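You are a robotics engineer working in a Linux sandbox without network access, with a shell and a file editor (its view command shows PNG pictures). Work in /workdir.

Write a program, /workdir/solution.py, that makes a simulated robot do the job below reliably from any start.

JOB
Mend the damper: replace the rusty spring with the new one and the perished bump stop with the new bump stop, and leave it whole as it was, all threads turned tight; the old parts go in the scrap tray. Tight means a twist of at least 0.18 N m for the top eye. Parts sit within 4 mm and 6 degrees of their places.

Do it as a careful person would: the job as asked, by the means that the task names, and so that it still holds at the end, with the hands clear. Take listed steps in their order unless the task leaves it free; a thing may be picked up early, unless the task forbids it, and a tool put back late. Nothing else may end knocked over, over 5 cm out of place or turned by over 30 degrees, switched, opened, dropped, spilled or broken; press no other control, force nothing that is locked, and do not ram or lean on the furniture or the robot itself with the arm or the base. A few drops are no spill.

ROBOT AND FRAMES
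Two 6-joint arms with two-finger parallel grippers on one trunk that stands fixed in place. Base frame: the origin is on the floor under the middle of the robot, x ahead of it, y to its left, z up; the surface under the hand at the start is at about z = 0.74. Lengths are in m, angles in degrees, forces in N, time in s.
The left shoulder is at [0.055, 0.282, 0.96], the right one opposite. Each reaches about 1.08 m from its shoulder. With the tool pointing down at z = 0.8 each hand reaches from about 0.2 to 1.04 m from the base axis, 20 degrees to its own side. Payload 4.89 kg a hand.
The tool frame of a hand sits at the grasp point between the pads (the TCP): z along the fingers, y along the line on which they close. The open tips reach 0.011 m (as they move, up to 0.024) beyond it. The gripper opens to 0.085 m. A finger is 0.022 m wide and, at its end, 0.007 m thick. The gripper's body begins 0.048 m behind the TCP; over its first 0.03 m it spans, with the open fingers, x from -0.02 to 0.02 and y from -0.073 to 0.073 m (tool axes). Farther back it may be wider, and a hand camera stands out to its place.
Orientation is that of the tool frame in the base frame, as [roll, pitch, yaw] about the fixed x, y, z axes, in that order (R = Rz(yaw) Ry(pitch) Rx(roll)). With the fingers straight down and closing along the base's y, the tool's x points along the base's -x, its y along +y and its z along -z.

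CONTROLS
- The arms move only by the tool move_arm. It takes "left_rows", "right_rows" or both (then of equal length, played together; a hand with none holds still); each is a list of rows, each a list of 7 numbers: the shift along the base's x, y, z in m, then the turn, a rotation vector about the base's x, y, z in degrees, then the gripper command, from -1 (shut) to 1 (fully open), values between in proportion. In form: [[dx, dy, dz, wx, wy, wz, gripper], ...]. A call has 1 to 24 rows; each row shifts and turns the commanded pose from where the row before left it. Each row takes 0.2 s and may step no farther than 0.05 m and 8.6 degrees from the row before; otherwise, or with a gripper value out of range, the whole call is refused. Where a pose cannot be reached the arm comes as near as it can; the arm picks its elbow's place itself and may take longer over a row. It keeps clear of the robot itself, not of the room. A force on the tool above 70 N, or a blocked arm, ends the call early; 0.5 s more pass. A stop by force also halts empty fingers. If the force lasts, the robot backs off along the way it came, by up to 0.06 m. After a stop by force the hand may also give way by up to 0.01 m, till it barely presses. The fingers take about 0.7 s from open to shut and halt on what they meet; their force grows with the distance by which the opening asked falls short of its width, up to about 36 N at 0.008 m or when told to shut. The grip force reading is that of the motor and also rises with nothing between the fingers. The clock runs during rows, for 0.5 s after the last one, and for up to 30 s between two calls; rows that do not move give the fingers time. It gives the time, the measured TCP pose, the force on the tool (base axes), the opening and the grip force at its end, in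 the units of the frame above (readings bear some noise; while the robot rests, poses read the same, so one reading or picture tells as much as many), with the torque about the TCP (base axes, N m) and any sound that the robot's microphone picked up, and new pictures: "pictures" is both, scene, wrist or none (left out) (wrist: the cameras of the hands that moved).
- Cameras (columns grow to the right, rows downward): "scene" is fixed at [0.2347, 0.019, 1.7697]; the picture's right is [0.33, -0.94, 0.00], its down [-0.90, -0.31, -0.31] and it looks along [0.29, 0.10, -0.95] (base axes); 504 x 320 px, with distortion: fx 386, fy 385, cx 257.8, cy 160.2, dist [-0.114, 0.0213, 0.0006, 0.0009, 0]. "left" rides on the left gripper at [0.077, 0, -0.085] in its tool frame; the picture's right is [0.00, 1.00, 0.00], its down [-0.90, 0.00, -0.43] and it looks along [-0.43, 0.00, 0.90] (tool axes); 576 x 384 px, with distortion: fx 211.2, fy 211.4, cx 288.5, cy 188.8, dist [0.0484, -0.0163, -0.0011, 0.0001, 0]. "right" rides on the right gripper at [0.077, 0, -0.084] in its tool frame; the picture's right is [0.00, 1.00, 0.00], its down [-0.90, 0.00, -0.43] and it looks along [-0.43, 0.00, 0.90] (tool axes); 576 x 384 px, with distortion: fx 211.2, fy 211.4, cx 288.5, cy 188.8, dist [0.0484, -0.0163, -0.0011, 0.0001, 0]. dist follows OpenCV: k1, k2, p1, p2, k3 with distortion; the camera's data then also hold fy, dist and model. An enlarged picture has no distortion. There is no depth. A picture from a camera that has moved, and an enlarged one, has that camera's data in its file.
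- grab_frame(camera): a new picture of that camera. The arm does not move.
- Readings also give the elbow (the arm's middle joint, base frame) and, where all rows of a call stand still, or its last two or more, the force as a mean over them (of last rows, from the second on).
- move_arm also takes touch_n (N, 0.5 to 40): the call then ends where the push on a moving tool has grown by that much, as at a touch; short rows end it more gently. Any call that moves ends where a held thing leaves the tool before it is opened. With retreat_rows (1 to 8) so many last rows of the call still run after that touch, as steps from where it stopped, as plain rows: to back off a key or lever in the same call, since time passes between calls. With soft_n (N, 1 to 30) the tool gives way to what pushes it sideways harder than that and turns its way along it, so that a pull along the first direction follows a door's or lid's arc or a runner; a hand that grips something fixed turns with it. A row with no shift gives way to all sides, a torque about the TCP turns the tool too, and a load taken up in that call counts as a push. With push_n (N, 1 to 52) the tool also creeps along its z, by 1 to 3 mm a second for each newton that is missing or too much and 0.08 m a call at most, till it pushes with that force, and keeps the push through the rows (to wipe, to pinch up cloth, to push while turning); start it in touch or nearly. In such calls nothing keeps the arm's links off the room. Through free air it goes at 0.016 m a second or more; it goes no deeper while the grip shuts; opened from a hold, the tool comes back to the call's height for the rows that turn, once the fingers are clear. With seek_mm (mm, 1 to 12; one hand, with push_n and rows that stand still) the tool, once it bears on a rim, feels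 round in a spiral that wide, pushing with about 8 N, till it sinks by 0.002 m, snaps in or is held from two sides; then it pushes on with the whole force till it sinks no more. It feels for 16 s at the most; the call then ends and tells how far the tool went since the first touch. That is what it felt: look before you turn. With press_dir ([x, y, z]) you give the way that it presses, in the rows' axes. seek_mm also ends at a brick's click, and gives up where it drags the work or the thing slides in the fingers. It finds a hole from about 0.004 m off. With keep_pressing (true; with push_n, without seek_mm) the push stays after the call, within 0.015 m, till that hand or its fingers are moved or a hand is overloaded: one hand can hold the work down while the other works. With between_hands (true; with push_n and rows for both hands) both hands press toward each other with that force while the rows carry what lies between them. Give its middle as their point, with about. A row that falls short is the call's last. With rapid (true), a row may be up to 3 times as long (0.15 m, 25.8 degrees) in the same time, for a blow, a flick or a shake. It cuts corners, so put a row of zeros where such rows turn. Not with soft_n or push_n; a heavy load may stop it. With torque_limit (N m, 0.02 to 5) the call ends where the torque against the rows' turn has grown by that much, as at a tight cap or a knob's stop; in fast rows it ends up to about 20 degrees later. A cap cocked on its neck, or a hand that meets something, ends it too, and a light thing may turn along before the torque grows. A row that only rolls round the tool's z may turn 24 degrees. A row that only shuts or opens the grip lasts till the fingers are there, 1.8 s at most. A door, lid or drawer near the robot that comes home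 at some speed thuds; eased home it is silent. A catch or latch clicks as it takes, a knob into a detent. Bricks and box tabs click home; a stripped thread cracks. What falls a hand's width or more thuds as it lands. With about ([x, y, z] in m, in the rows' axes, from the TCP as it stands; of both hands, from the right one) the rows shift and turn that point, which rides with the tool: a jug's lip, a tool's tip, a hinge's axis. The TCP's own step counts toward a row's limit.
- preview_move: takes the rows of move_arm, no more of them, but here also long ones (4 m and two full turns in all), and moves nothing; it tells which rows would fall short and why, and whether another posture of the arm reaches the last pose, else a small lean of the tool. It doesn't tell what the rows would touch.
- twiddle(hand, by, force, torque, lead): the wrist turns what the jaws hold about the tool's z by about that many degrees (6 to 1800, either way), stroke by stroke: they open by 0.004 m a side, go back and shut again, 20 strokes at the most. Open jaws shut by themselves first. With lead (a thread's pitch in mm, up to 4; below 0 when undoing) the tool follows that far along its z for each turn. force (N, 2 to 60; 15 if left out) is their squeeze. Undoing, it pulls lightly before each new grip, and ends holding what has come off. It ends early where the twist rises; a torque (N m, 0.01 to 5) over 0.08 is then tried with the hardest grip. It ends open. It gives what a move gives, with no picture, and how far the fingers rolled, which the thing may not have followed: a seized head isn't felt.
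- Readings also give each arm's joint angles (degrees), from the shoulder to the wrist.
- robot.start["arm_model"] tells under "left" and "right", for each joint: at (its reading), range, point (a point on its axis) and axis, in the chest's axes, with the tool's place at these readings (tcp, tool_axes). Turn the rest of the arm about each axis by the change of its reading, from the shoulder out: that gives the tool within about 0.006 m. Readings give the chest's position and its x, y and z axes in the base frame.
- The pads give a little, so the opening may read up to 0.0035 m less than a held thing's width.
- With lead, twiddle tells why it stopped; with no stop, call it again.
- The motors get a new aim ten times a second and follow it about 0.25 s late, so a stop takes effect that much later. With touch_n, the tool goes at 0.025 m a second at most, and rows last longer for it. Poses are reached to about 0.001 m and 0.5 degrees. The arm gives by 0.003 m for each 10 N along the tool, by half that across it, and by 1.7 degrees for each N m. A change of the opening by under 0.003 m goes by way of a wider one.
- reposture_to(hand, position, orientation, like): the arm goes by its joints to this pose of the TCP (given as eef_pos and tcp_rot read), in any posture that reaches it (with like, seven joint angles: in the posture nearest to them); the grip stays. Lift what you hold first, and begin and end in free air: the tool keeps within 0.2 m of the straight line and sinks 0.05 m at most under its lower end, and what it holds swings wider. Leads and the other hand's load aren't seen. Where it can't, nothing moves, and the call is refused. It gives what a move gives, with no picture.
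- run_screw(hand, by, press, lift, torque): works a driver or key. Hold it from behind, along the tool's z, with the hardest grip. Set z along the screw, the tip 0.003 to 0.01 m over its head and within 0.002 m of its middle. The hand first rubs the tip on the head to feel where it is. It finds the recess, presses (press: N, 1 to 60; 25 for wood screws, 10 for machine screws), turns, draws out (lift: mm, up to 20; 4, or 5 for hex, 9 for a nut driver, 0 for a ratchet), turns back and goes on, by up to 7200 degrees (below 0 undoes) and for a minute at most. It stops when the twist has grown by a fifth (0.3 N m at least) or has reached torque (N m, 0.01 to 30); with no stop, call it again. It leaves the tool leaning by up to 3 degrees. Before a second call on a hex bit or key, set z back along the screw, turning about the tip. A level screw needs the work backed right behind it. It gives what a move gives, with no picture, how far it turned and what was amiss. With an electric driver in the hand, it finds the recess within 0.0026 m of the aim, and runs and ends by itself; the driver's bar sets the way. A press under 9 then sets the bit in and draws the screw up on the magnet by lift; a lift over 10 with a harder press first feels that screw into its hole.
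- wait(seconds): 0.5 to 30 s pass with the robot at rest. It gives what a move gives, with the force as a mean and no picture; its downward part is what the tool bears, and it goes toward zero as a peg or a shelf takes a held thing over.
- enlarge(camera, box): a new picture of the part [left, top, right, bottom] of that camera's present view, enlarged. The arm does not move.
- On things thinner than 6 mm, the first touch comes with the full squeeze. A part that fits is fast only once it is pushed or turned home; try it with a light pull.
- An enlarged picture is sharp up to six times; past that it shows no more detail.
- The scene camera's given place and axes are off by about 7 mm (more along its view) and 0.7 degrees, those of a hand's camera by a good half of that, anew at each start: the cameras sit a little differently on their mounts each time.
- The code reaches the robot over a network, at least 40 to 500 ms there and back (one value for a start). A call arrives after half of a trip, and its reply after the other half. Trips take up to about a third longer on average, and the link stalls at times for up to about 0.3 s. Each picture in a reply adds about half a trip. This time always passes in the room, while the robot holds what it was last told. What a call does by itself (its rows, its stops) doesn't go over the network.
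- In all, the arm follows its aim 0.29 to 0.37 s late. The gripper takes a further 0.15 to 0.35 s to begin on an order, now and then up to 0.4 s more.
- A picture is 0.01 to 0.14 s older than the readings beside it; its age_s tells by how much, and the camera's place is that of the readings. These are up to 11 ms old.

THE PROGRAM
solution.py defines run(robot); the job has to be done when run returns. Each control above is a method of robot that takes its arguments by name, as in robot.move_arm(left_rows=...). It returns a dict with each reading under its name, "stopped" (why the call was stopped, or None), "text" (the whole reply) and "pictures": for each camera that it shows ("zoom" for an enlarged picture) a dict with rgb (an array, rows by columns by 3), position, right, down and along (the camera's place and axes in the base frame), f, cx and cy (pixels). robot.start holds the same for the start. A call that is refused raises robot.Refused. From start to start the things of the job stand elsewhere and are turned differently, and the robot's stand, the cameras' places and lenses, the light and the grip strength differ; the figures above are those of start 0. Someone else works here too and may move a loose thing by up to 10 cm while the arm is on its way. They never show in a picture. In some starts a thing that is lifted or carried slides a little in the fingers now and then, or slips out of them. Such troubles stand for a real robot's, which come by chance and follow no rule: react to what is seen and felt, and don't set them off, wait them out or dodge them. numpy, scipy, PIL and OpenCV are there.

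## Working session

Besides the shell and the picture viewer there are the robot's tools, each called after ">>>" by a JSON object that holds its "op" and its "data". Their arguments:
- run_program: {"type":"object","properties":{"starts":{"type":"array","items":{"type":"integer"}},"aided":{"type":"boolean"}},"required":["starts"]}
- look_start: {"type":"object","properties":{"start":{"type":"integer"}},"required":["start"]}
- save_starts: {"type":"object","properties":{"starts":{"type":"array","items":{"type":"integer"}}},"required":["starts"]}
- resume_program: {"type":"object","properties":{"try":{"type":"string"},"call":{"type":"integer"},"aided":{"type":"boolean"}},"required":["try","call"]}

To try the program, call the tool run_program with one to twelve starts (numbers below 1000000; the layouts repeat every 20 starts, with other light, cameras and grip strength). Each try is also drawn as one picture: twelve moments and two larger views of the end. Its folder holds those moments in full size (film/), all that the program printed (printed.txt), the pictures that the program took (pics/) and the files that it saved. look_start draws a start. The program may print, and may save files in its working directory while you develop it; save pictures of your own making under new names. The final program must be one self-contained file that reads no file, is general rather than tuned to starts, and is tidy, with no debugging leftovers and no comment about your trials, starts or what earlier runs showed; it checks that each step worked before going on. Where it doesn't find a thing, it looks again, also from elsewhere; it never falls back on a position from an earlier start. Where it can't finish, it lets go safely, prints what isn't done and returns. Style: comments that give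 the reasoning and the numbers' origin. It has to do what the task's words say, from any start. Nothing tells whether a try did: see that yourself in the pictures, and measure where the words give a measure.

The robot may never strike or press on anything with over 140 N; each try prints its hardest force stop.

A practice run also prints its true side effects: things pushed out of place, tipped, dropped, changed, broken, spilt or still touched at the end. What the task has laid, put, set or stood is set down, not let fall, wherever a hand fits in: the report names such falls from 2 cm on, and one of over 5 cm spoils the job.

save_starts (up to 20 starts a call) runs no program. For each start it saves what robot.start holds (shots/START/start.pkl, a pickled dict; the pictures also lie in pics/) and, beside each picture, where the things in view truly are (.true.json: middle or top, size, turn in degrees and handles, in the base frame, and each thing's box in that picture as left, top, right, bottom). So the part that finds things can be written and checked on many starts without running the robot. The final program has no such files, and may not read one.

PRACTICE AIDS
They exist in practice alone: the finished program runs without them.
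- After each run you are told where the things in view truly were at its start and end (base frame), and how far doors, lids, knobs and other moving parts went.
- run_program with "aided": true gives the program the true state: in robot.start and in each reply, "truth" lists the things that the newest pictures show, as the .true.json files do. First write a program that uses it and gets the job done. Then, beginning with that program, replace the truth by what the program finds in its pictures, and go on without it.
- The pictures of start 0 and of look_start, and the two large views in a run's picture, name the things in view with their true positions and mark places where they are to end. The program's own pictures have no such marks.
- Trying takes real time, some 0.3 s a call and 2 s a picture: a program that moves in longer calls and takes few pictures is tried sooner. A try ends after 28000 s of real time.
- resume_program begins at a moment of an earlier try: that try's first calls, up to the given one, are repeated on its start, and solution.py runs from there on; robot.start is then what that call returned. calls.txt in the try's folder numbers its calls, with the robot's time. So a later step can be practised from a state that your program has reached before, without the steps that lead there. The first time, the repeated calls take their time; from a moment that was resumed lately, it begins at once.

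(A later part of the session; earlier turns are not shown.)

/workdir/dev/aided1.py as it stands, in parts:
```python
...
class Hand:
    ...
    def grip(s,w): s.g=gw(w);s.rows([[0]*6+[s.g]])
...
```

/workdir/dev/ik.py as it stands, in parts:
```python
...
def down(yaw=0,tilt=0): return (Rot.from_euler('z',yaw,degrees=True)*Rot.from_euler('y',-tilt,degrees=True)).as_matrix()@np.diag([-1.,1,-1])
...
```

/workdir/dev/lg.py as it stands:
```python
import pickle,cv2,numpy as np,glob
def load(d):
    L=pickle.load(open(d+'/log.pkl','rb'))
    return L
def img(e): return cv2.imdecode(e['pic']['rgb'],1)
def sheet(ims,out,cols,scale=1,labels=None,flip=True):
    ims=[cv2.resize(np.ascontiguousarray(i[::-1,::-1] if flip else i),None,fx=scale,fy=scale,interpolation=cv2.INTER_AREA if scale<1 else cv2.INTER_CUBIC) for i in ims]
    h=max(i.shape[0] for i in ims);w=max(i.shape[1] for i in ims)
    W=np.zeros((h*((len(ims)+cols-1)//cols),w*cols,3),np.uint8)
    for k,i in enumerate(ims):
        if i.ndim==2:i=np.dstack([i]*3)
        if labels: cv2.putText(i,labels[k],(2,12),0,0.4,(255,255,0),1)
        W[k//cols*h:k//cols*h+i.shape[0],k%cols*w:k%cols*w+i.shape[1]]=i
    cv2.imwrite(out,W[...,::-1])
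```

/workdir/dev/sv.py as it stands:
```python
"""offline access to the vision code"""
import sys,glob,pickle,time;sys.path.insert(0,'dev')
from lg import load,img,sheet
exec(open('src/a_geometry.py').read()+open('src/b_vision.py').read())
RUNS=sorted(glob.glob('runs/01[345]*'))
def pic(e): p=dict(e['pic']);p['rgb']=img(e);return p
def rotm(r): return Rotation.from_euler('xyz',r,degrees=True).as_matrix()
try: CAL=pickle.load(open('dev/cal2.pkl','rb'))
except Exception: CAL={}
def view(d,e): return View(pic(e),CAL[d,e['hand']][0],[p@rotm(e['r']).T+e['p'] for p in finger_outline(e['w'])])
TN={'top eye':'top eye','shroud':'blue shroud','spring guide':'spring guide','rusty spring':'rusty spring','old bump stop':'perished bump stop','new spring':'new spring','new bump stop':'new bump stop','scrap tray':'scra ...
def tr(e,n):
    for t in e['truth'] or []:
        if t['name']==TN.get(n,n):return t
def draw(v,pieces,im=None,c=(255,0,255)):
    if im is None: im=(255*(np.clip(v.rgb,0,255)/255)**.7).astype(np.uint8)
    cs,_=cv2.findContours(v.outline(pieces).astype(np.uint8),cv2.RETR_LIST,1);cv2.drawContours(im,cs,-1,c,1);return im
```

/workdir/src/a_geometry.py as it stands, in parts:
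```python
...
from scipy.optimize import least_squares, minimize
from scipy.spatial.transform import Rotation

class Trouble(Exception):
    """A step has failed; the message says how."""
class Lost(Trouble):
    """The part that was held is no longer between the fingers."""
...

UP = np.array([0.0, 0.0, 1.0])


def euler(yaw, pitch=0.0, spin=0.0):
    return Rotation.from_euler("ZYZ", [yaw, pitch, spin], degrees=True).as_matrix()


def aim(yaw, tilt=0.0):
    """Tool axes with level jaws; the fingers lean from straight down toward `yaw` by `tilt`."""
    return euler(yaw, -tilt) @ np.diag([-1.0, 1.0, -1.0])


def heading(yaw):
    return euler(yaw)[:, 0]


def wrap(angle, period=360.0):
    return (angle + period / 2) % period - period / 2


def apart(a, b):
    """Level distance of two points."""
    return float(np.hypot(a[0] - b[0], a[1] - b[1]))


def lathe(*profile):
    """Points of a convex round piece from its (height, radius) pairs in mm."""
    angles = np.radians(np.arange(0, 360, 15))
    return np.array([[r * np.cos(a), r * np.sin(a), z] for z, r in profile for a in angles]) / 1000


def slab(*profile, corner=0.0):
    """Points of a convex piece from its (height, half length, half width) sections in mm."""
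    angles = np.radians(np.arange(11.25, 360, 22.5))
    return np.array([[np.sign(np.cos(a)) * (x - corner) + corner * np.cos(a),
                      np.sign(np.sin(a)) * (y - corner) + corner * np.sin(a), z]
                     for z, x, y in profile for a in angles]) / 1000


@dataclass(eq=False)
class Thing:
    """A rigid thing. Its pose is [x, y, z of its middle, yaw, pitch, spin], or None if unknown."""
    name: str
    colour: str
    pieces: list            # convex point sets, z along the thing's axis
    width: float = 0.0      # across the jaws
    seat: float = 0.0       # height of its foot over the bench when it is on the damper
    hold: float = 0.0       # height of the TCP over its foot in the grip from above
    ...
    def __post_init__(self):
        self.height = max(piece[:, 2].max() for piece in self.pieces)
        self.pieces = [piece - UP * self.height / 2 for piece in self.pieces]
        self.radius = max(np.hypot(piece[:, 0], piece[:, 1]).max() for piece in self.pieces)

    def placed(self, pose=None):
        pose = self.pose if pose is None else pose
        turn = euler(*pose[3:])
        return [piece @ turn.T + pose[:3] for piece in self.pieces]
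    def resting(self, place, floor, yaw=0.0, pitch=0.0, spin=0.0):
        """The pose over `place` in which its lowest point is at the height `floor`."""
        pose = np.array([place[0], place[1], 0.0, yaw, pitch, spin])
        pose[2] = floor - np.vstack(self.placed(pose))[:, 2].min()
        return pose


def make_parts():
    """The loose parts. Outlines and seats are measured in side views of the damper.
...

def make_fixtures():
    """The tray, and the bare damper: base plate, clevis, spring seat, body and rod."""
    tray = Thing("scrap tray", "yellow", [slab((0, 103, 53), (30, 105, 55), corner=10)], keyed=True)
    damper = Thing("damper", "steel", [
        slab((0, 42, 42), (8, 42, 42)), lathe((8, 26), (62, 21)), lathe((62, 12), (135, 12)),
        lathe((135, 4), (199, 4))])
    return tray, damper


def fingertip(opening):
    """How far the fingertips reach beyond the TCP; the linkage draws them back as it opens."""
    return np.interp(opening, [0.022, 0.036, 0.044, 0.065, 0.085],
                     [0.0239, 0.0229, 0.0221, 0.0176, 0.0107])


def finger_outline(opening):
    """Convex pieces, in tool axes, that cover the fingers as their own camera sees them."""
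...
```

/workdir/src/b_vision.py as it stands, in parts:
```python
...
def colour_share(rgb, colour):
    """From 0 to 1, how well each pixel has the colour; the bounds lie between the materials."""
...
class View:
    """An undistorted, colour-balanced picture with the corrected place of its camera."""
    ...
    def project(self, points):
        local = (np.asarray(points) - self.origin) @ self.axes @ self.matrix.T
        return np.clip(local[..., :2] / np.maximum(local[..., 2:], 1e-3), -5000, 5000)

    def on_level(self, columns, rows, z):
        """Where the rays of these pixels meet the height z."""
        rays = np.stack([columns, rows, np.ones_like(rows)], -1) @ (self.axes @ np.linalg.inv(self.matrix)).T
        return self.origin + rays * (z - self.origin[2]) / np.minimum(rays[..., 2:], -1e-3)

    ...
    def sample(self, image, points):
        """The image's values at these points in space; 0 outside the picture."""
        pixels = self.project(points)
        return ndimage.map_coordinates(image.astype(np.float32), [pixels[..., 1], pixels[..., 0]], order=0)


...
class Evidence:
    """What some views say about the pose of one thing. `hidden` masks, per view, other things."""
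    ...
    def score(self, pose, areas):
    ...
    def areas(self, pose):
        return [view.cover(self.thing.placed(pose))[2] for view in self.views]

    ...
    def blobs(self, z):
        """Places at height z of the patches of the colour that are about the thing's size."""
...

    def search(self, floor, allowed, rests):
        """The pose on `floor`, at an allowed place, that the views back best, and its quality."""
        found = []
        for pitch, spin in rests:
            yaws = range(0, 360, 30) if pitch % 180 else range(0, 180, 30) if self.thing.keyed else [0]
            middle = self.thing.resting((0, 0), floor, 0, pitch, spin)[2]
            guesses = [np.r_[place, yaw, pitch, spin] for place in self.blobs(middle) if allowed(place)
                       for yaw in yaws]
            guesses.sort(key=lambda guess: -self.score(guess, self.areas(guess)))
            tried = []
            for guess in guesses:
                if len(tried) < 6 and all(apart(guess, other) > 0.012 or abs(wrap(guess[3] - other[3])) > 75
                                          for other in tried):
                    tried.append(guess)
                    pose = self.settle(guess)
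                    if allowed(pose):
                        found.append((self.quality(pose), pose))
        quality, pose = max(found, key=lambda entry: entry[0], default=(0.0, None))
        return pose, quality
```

View /workdir/pics/t6.png

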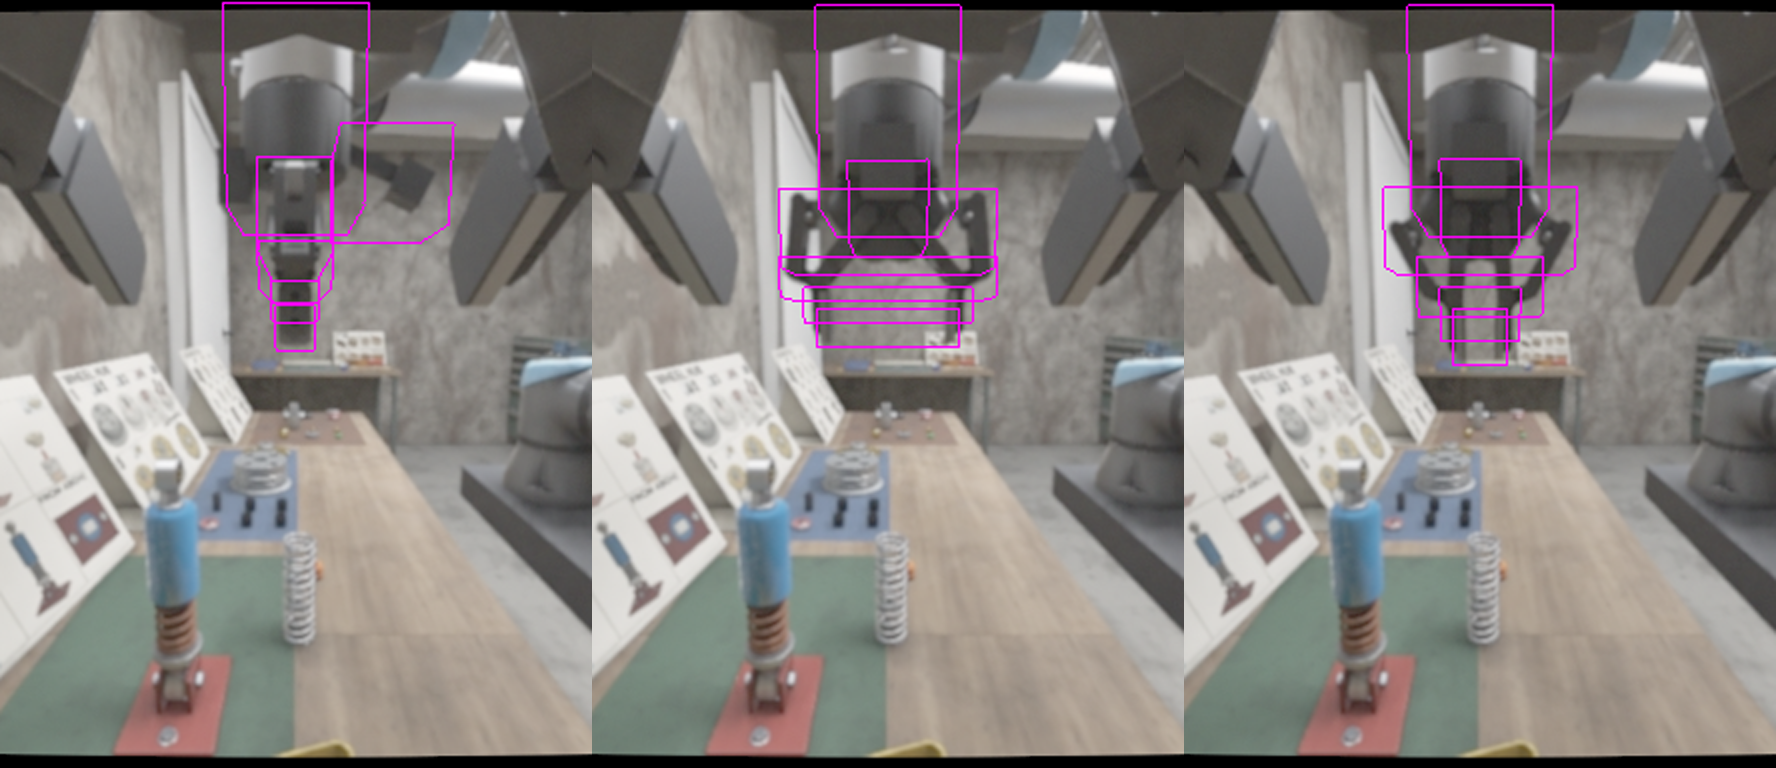

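```bash
cd /workdir && python - <<'E'
s=open('src/a_geometry.py').read()
a=s.index('def lathe(');b=s.index('@dataclass(eq=False)')
s=s[:a]+'''def lathe(*profile):
    """Points of a convex round piece from its (height, radius) pairs in mm."""
    return slab(*[(z, radius, radius, radius) for z, radius in profile])


def slab(*profile):
    """Points of a convex piece from its (height, half length, half width, corner radius) in mm."""
    angles = (np.arange(SIDES) + 0.5) * 2 * np.pi / SIDES
    return np.array([[np.sign(np.cos(a)) * (x - corner) + corner * np.cos(a),
                      np.sign(np.sin(a)) * (y - corner) + corner * np.sin(a), z]
                     for z, x, y, corner in profile for a in angles]) / 1000


def walls(piece):
    """Points about 6 mm apart on the side walls of a piece."""
    rings = piece.reshape(-1, SIDES, 3)
    rings = np.linspace(rings, np.roll(rings, 1, axis=1), 32, axis=2).reshape(len(rings), -1, 3)
    points = np.linspace(rings[1:], rings[:-1], 24).reshape(-1, 3)
    return points[np.unique(np.round(points / 0.006), axis=0, return_index=True)[1]]


'''+s[b:]
s=s.replace('UP = np.array([0.0, 0.0, 1.0])\n','UP = np.array([0.0, 0.0, 1.0])\nSIDES = 24      # corners of a round outline\n')
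s=s.replace('''for piece in self.pieces)

    def placed(self, pose=None):
        pose = self.pose if pose is None else pose
        turn = euler(*pose[3:])
        return [piece @ turn.T + pose[:3] for piece in self.pieces]
''','''for piece in self.pieces)
        self.skin = np.vstack([walls(piece) for piece in self.pieces])

    def placed(self, pose):
        turn = euler(*pose[3:])
        return [piece @ turn.T + pose[:3] for piece in self.pieces]
''')
a=s.index('def make_fixtures');b=s.index('def fingertip')
s=s[:a]+'''def make_fixtures():
    """The tray, and the bare damper: clevis and spring seat, body, rod."""
    tray = Thing("scrap tray", "yellow", [slab((0, 103, 53, 10), (30, 105, 55, 10))], keyed=True)
    damper = Thing("damper", "steel", [
        lathe((0, 26), (62, 21)), lathe((62, 12), (135, 12)), lathe((135, 4), (199, 4))])
    return tray, damper


'''+s[b:]
s=s.rstrip()+'''


def hand_clearance(points, place, axes, opening):
    """The least distance of the hand from the points, at `place` and on its way straight down."""
    tip, half = fingertip(opening), opening / 2
    boxes = np.array([      # x from, x to, half of y, z from, z to, in tool axes
        (-0.011, 0.011, half + 0.008, -0.015, tip),                 # fingertips and what is between
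        (-0.013, 0.013, half + 0.017, -0.030, tip - 0.018),         # roots of the fingers
        (-0.020, 0.020, half + 0.032, -0.050, tip - 0.036),         # links
        (-0.020, 0.020, 0.062 + 0.13 * opening, -0.095, -0.045),    # knuckles and palm
        (-0.045, 0.045, 0.042, -0.190, -0.080),                     # body
        (0.030, 0.097, 0.030, -0.125, -0.076),                      # camera
        (-0.060, 0.060, 0.150, -0.300, -0.190)])                    # wrist
    low = np.c_[boxes[:, 0], -boxes[:, 2], boxes[:, 3]][:, None]
    high = np.c_[boxes[:, 1], boxes[:, 2], boxes[:, 4]][:, None]
    least = np.inf
    for height in (0, 0.02, 0.05, 0.09, 0.14):
        local = (points[points[:, 2] > place[2] + height - 0.04] - place - UP * height) @ axes
        least = np.maximum(low - local, local - high).max(axis=2).min(initial=least)
    return least


'''
open('src/a_geometry.py','w').write(s)
s=open('src/b_vision.py').read()
a=s.index('    def search(')
s=s[:a]+'''    def search(self, places, floor, rests):
        """The resting pose near one of the places that the views back best, and its quality.

        `floor` gives the height of the level under a place.
        """
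        found = []
        for pitch, spin in rests:
            yaws = range(0, 360, 30) if pitch % 180 else range(0, 180, 30) if self.thing.keyed else [0]
            guesses = [self.thing.resting(place, floor(place), yaw, pitch, spin)
                       for place in places for yaw in yaws]
            guesses.sort(key=lambda guess: -self.score(guess, self.areas(guess)))
            tried = []
            for guess in guesses:
                if len(tried) < 5 and all(apart(guess, other) > 0.012 or abs(wrap(guess[3] - other[3])) > 75
                                          for other in tried):
                    tried.append(guess)
                    pose = self.settle(guess)
                    # Things mostly stand, and a small one looks much the same whichever way is up.
                    found.append((self.quality(pose) - (0.03 if pitch else 0), pose))
        quality, pose = max(found, key=lambda entry: entry[0], default=(0.0, None))
        return pose, quality


'''
open('src/b_vision.py','w').write(s)
E
cat > src/c_hand.py <<'E'
# --------------------------------------------------------------------------------------------
# One hand
# --------------------------------------------------------------------------------------------

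@dataclass
class Grip:
    """A pose of the hand and, if it holds a part, how that sits in it."""
    place: np.ndarray
    yaw: float
    tilt: float
    opening: float
    part: Thing = None
    offset: np.ndarray = None   # the part's middle, in tool axes
    lean: float = 0.0           # the hand's tilt at which the part is upright
    spin: float = 0.0           # 90 if the eye is held by its round instead of its flats


class Hand:
    """Moves are planned from the last reading, so small errors of the arm do not add up."""

    def __init__(self, robot, side):
        self.robot, self.side = robot, side
        self.mirror = 1 if side == "right" else -1
        # The last joint's +-175 degrees leave these yaws anywhere over this part of the bench.
        self.least_yaw, self.most_yaw = sorted((-120 * self.mirror, 168 * self.mirror))
        self.mount = np.r_[np.zeros(6), np.ones(3)]
        self.axis = None        # the damper's axis as this arm reads it
        self.load = None        # the Grip on the part that it holds
        self.note(robot.start)
        self.opening = self.width

    def note(self, reply):
        self.place = np.array(reply[self.side + "_eef_pos"])
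        self.axes = Rotation.from_euler("xyz", reply[self.side + "_tcp_rot"], degrees=True).as_matrix()
        self.width = reply[self.side + "_grip_width"]
        self.force = np.array(reply.get(self.side + "_mean force", reply[self.side + "_force"]))
        self.twist = reply[self.side + "_torque"][2]
        self.yaw = self.unwrap(np.degrees(np.arctan2(-self.axes[0, 1], self.axes[1, 1])))
        self.tilt = np.degrees(np.arctan2(self.axes[:, 2] @ heading(self.yaw), -self.axes[2, 2]))

    def unwrap(self, yaw):
        middle = (self.least_yaw + self.most_yaw) / 2
        return middle + wrap(yaw - middle)

    def yaws(self, yaw=0.0, period=15):
        """The yaws within the wrist's range that differ from `yaw` by a multiple of `period`."""
        return np.arange(self.least_yaw + (yaw - self.least_yaw) % period, self.most_yaw, period)

    def with_jaws(self, rows):
        command = min(1.0, 2 * self.opening / 0.085 - 1)
        return {self.side + "_rows": [[*map(float, row), float(command)] for row in rows]}

    def play(self, rows, **options):
        """Run rows of shifts and turns. True if a touch or a torque limit ended them."""
        for first in range(0, len(rows), 24):
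            reply = self.robot.move_arm(**self.with_jaws(rows[first:first + 24]), **options)
            self.note(reply)
            stopped = reply["stopped"] or ""
            # The pads give by up to 3.5 mm; more than that, and the part has gone.
            if self.load and ("left the tool" in stopped or self.width < self.load.part.width - 0.006):
                part, self.load = self.load.part, None
                raise Lost(f"the {part.name} slipped out of the fingers")
            if stopped and (not options or "passed its limit" in stopped):
                raise Trouble(f"the {self.side} hand was stopped: {stopped}")
            if stopped:
                return True
        return False

    def path(self, start, place, yaw, tilt, step, turn):
        """Rows from start = (place, axes, yaw, tilt) to a pose, with the jaws level all the way."""
        origin, axes, yaw0, tilt0 = start
        count = int(max(1, np.ceil(np.linalg.norm(place - origin) / step),
                        np.ceil(np.hypot(yaw - yaw0, tilt - tilt0) / turn)))
        frames = [axes] + [aim(*angles) for angles in np.linspace((yaw0, tilt0), (yaw, tilt), count + 1)[1:]]
        return [np.r_[(place - origin) / count, Rotation.from_matrix(b @ a.T).as_rotvec(degrees=True)]
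                for a, b in zip(frames, frames[1:])]

    def go(self, place, yaw, tilt=0.0):
        """Move through free air; a last, still row lets the arm catch up."""
        for _ in range(2):
            start = (self.place, self.axes, self.yaw, self.tilt)
            self.play(self.path(start, np.asarray(place), yaw, tilt, 0.04, 7) + [np.zeros(6)])
            if np.linalg.norm(self.place - place) < 0.006 and np.hypot(self.yaw - yaw, self.tilt - tilt) < 3:
                return
        raise Trouble(f"the {self.side} hand cannot reach {np.round(place, 3)}")

    def can_reach(self, grip, height):
        """Whether the arm can go over at this height to the grip, and down to it."""
        start, rows = (self.place, self.axes, self.yaw, self.tilt), []
        for place in (np.r_[grip.place[:2], height], grip.place):
            rows += self.path(start, place, grip.yaw, grip.tilt, 0.2, 30)
            start = (place, aim(grip.yaw, grip.tilt), grip.yaw, grip.tilt)
        return "fall short" not in self.robot.preview_move(**self.with_jaws(rows))["text"]

    def settle(self, place, yaw, tilt=0.0):
        """Work off the arm's backlash; the gain under 1 keeps it from hunting."""
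        for _ in range(3):
            error = np.r_[place - self.place, Rotation.from_matrix(aim(yaw, tilt) @ self.axes.T).as_rotvec(degrees=True)]
            if np.abs(error[:3]).max() < 0.0005 and np.abs(error[3:]).max() < 0.4:
                return
            self.play([0.7 * error])

    def to_height(self, z, step=0.04, **options):
        """Move straight up or down. True if a touch ended it."""
        count = int(np.ceil(abs(z - self.place[2]) / step))
        return self.play([np.r_[UP * (z - self.place[2]) / count, 0, 0, 0] for _ in range(count)], **options)

    def feel_to(self, z, force=3):
        return self.to_height(z, 0.005, touch_n=force)

    def roll(self, angle, rise=0.0, step=22.5, **options):
        """Turn a hand that points down by `angle` of yaw. True if the torque limit ended it."""
        count = int(np.ceil(abs(angle) / step))
        return self.play([np.r_[UP * rise, -self.axes[:, 2] * angle] / count] * count, **options)

    def seek(self):
        """Feel round for the hole with the part that bears on a rim."""
        self.play([np.zeros(6)] * 3, push_n=8, seek_mm=6, press_dir=[0, 0, -1])

    def jaws(self, opening):
        """Set the opening; 0 grips. Opening lets go of the load."""
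        self.opening = opening
        if opening:
            self.load = None
        self.play([np.zeros(6)])

    def wait(self, seconds):
        self.note(self.robot.wait(seconds=seconds))

    def picture(self):
        return self.robot.grab_frame(camera=self.side)["pictures"][self.side]

    def view(self, picture):
        return View(picture, self.mount, [piece @ self.axes.T + self.place for piece in finger_outline(self.width)])

    def look(self):
        return self.view(self.picture())

    def look_closer(self, view, thing, pose):
        """An enlarged view of the thing and 15 mm round it, from where `view` was taken."""
        pixels = view.project(np.vstack(thing.placed(pose)))
        size = np.array(view.seen.shape[::-1])
        reach = (np.ptp(pixels, axis=0) + 0.03 * view.scale(pose)) / size
        half = size / 2 * np.clip(reach.max(), 1 / 6, 1)            # sharp up to six times
        middle = np.clip((pixels.min(0) + pixels.max(0)) / 2, half, size - half)
        box = [int(round(edge)) for edge in np.r_[middle - half, middle + half]]
        return self.view(self.robot.enlarge(camera=self.side, box=box)["pictures"]["zoom"])


E
cat > src/d_bench.py <<'E'
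# --------------------------------------------------------------------------------------------
# What is where
# --------------------------------------------------------------------------------------------

SEEN = 0.45     # least quality of a true fit: those reach 0.6 to 0.95, chance ones under 0.35


class Bench:
    """The things of the job with their poses, and the obstacles round them."""

    def __init__(self):
        self.z = 0.74       # as stated; set by touch before anything is gripped
        self.parts = make_parts()
        self.tray, self.damper = make_fixtures()
        self.card = None    # its face as x = card @ (1, y, height over the bench)
        self.clutter = np.zeros((0, 2))

    def known(self, but=None):
        return [thing for thing in (*self.parts, self.tray, self.damper)
                if thing.pose is not None and thing is not but]

    def seated(self, part, yaw=0.0):
        return part.resting(self.damper.pose, self.z + part.seat, yaw)

    def on_rod(self, part):
        return part.pose is not None and apart(part.pose, self.damper.pose) < 0.005

    def in_tray(self, place, margin=0.0):
        if self.tray.pose is None:
            return False
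        along, across, _ = np.r_[place[:2] - self.tray.pose[:2], 0] @ euler(self.tray.pose[3])
        return abs(along) < 0.102 - margin and abs(across) < 0.052 - margin

    def floor(self, place):
        return self.z + (0.004 if self.in_tray(place) else 0.0)

    def behind_card(self, points):
        if self.card is None:
            return np.zeros(np.shape(points)[:-1], bool)
        return points[..., 0] > self.card[0] + self.card[1] * points[..., 1]

    def evidence(self, thing, views, seen_through=()):
        """The views' evidence on a thing, less the card and the other things, which may hide it or
        look like it. The tray does neither."""
        others = [piece for other in self.known(thing) if other is not self.tray and other not in seen_through
                  for piece in other.placed(other.pose)]

        def hidden(view):
            rows, columns = np.indices(view.seen.shape)
            return view.outline(others) | self.behind_card(view.on_level(columns, rows, self.z))

        return Evidence(thing, views, hidden)

    def search(self, thing, views):
        """Look for a loose thing all over the bench. True, and its pose is set, if it is found."""
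        evidence = self.evidence(thing, views)
        heights = {thing.height / 2, thing.radius} if thing.rests else {thing.height / 2}
        places = [place for height in heights for place in evidence.blobs(self.z + height)
                  if apart(place, self.damper.pose) < 0.45]
        floor = (lambda place: self.z) if thing is self.tray else self.floor
        pose, quality = evidence.search(places, floor, ((0, 0),) + thing.rests)
        if quality > SEEN:
            thing.pose = pose
        return quality > SEEN

    def fit_card(self, points):
        """The plane through the calibration's points behind the damper."""
        x, y, z = (points - np.r_[self.damper.pose[:2], self.z]).T
        points = points[(x > 0.08) & (np.abs(y) < 0.25) & (z > 0.02) & (z < 0.3)]
        if len(points) > 50:
            terms = np.c_[np.ones(len(points)), points[:, 1], points[:, 2] - self.z]
            self.card = np.linalg.lstsq(terms, points[:, 0], rcond=None)[0]
            for scale in (0.02, 0.003):
                self.card = least_squares(lambda card: terms @ card - points[:, 0], self.card,
                                          loss="cauchy", f_scale=scale).x

    def map_clutter(self, views):
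        """Note the places that no view shows as bare bench and no loose thing accounts for."""
        steps = np.arange(-0.45, 0.45, 0.005)
        cells = np.stack(np.meshgrid(steps, steps, [0.0]), -1)[:, :, 0] + np.r_[self.damper.pose[:2], self.z]
        bare = np.any([view.sample(colour_share(view.rgb, "bare") * view.seen, cells) > 0.5 for view in views], 0)
        for thing in self.known(self.damper):
            if not self.on_rod(thing):
                outline = np.vstack(thing.placed(thing.pose))[:, :2].astype(np.float32)
                hull = cv2.convexHull(outline)
                near = np.hypot(*(cells - thing.pose[:3]).T[:2]).T < thing.radius + thing.height
                bare[near] |= [cv2.pointPolygonTest(hull, cell[:2], True) > -0.008 for cell in cells[near]]
        # Seams and the mats' edges are thinner than two cells; of the rest the rims are enough.
        blocked = ndimage.binary_opening(~bare, np.ones((2, 2)))
        self.clutter = cells[blocked & ~ndimage.binary_erosion(blocked)][:, :2]
        self.open_cells = cells[~blocked][:, :2]

    def obstacles(self, but, around):
        """Points on everything within the hand's sweep round a place, except one thing."""
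        groups = [thing.skin @ euler(*thing.pose[3:]).T + thing.pose[:3] for thing in self.known(but)]
        # The loose things of the neighbouring jobs are up to 35 mm high.
        groups += [np.c_[self.clutter, np.full(len(self.clutter), self.z + height)] for height in (0.008, 0.03)]
        if self.card is not None:
            y, z = (axis.ravel() for axis in np.meshgrid(around[1] + np.arange(-0.2, 0.2, 0.012),
                                                         np.arange(0, 0.27, 0.012)))
            groups.append(np.c_[self.card[0] + self.card[1] * y + self.card[2] * z, y, self.z + z])
        points = np.vstack(groups)
        return points[np.hypot(*(points[:, :2] - around[:2]).T) < 0.3]

    def free_spots(self, part, hand):
        """Places to stand a part on this hand's side of the damper, the roomiest first."""
        spots = self.open_cells[::3]
        x, y = (spots - self.damper.pose[:2]).T
        spots = spots[(np.abs(x + 0.05) < 0.13) & (y * hand.mirror < 0.05) & (np.abs(y) < 0.28)]
        spots = spots[[not self.in_tray(spot) for spot in spots]]
        points = self.obstacles(part, self.damper.pose - [0.05, 0.12 * hand.mirror, 0, 0, 0, 0])
        room = KDTree(points[:, :2]).query(spots)[0]
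        # 0.09 of room lets the hand down at any yaw; beyond that, nearer is better.
        order = np.argsort(0.1 * np.hypot(*(spots - self.damper.pose[:2]).T) - np.minimum(room, 0.09))
        chosen = []
        for spot in spots[order]:
            if len(chosen) < 4 and all(apart(spot, other) > 0.05 for other in chosen):
                chosen.append(spot)
        return chosen


E
sed -i 's/^from scipy.spatial.transform import Rotation/from scipy.spatial import KDTree\nfrom scipy.spatial.transform import Rotation/' src/a_geometry.py
sed -i "s#exec(open('src/a_geometry.py').read()+open('src/b_vision.py').read())#exec(''.join(open(f).read() for f in sorted(glob.glob('src/[a-e]_*.py'))))#" dev/sv.py
cat > dev/t7.py <<'E'
from sv import *
np.set_printoptions(precision=1,suppress=True,linewidth=200)
class H: mirror=1
ims=[]
for d in RUNS:
    L=load(d);E=[e for e in L if e['tag']=='cal'];V=[view(d,e) for e in E if e['hand']=='right'];t0=time.time()
    B=Bench();eye,sh,gd,rs,os_,ns,nb=B.parts;D=tr(E[0],'shroud')['centre'][:2]
    for t in(eye,sh,gd,rs,os_,B.damper):t.pose=t.resting(D,.74+t.seat,90)
    B.fit_card(CAL[d,'right'][1]);o=[B.search(t,V) for t in(B.tray,ns,nb)]
    B.map_clutter(V);im=np.full((300,300,3),255,np.uint8)
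    def dot(p,c,r=1): cv2.circle(im,(int(150-(p[1]-D[1])*330),int(150-(p[0]-D[0])*330)),r,c,-1)
    for p in B.open_cells:dot(p,(220,240,220))
    for t in(eye,sh,gd):
        sp=B.free_spots(t,H)[0];t.pose=t.resting(sp,.74);o.append((sp-D)*1e3)
    for p in B.obstacles(None,B.damper.pose):dot(p,(0,0,255),0)
    for p in B.clutter:dot(p,(255,0,0),0)
    ims.append(im);print(d[9:],*o,nb.pose[4],round(time.time()-t0,1))
sheet(ims,'pics/t7.png',6,1,flip=False)
E
python dev/t7.py
```

```text
start1 True True True [  -5. -135.] [-130.  -50.] [-110. -160.] 0.0 2.7
start2 True True True [  -5. -140.] [  50. -225.] [-180.  -10.] 0.0 2.7
start4 True True True [-175.  -10.] [ -75. -165.] [-175. -115.] 0.0 2.5
start5 True True True [-125.  -15.] [-100. -115.] [  75. -125.] 0.0 2.6
start0 True True True [ -25. -135.] [-155.   40.] [-130. -110.] 0.0 2.8
start10 True True True [-125.  -60.] [  75. -160.] [-105. -160.] 0.0 2.7
start11 True True True [  15. -135.] [ -90. -175.] [  35. -235.] 0.0 2.5
start3 True True True [-125.    5.] [ -65. -130.] [-170.  -85.] 0.0 2.5
start6 True True True [   5. -135.] [-135.  -30.] [-105. -140.] 0.0 2.2
start7 True True True [-130.    0.] [  45. -140.] [-175. -100.] 0.0 2.4
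start8 True True True [-125.    5.] [-100. -110.] [ -55. -215.] 0.0 2.6
start9 True True True [   5. -140.] [-100. -155.] [-175.   45.] 0.0 2.3
start12 True True True [  -5. -140.] [-165.   45.] [-105. -170.] 0.0 2.6
start13 True True True [-125.  -60.] [  65. -130.] [-170.   45.] 0.0 2.8
start14 True True True [-125.    0.] [   0. -135.] [-110. -105.] 0.0 2.9
start15 True True True [-125.    0.] [  60. -135.] [-165.  -95.] 0.0 2.8
start16 True True True [-125.   10.] [-110.  -95.] [ -10. -125.] 0.0 2.3
start17 True True True [-115.  -85.] [ -65. -185.] [-180.    5.] 0.0 2.6
start18 True True True [-125.    0.] [-145. -100.] [ -15. -225.] 0.0 2.7
start19 True True True [-125.   -5.] [ -75. -195.] [  35. -225.] 0.0 2.6
start27 True True True [-130.    0.] [  40. -135.] [-180.  -90.] 0.0 2.7
start29 True True True [  -5. -140.] [-110. -155.] [  70. -215.] 0.0 2.4
start30 True True True [-125.  -65.] [  75. -160.] [ -90. -165.] 0.0 2.7
```

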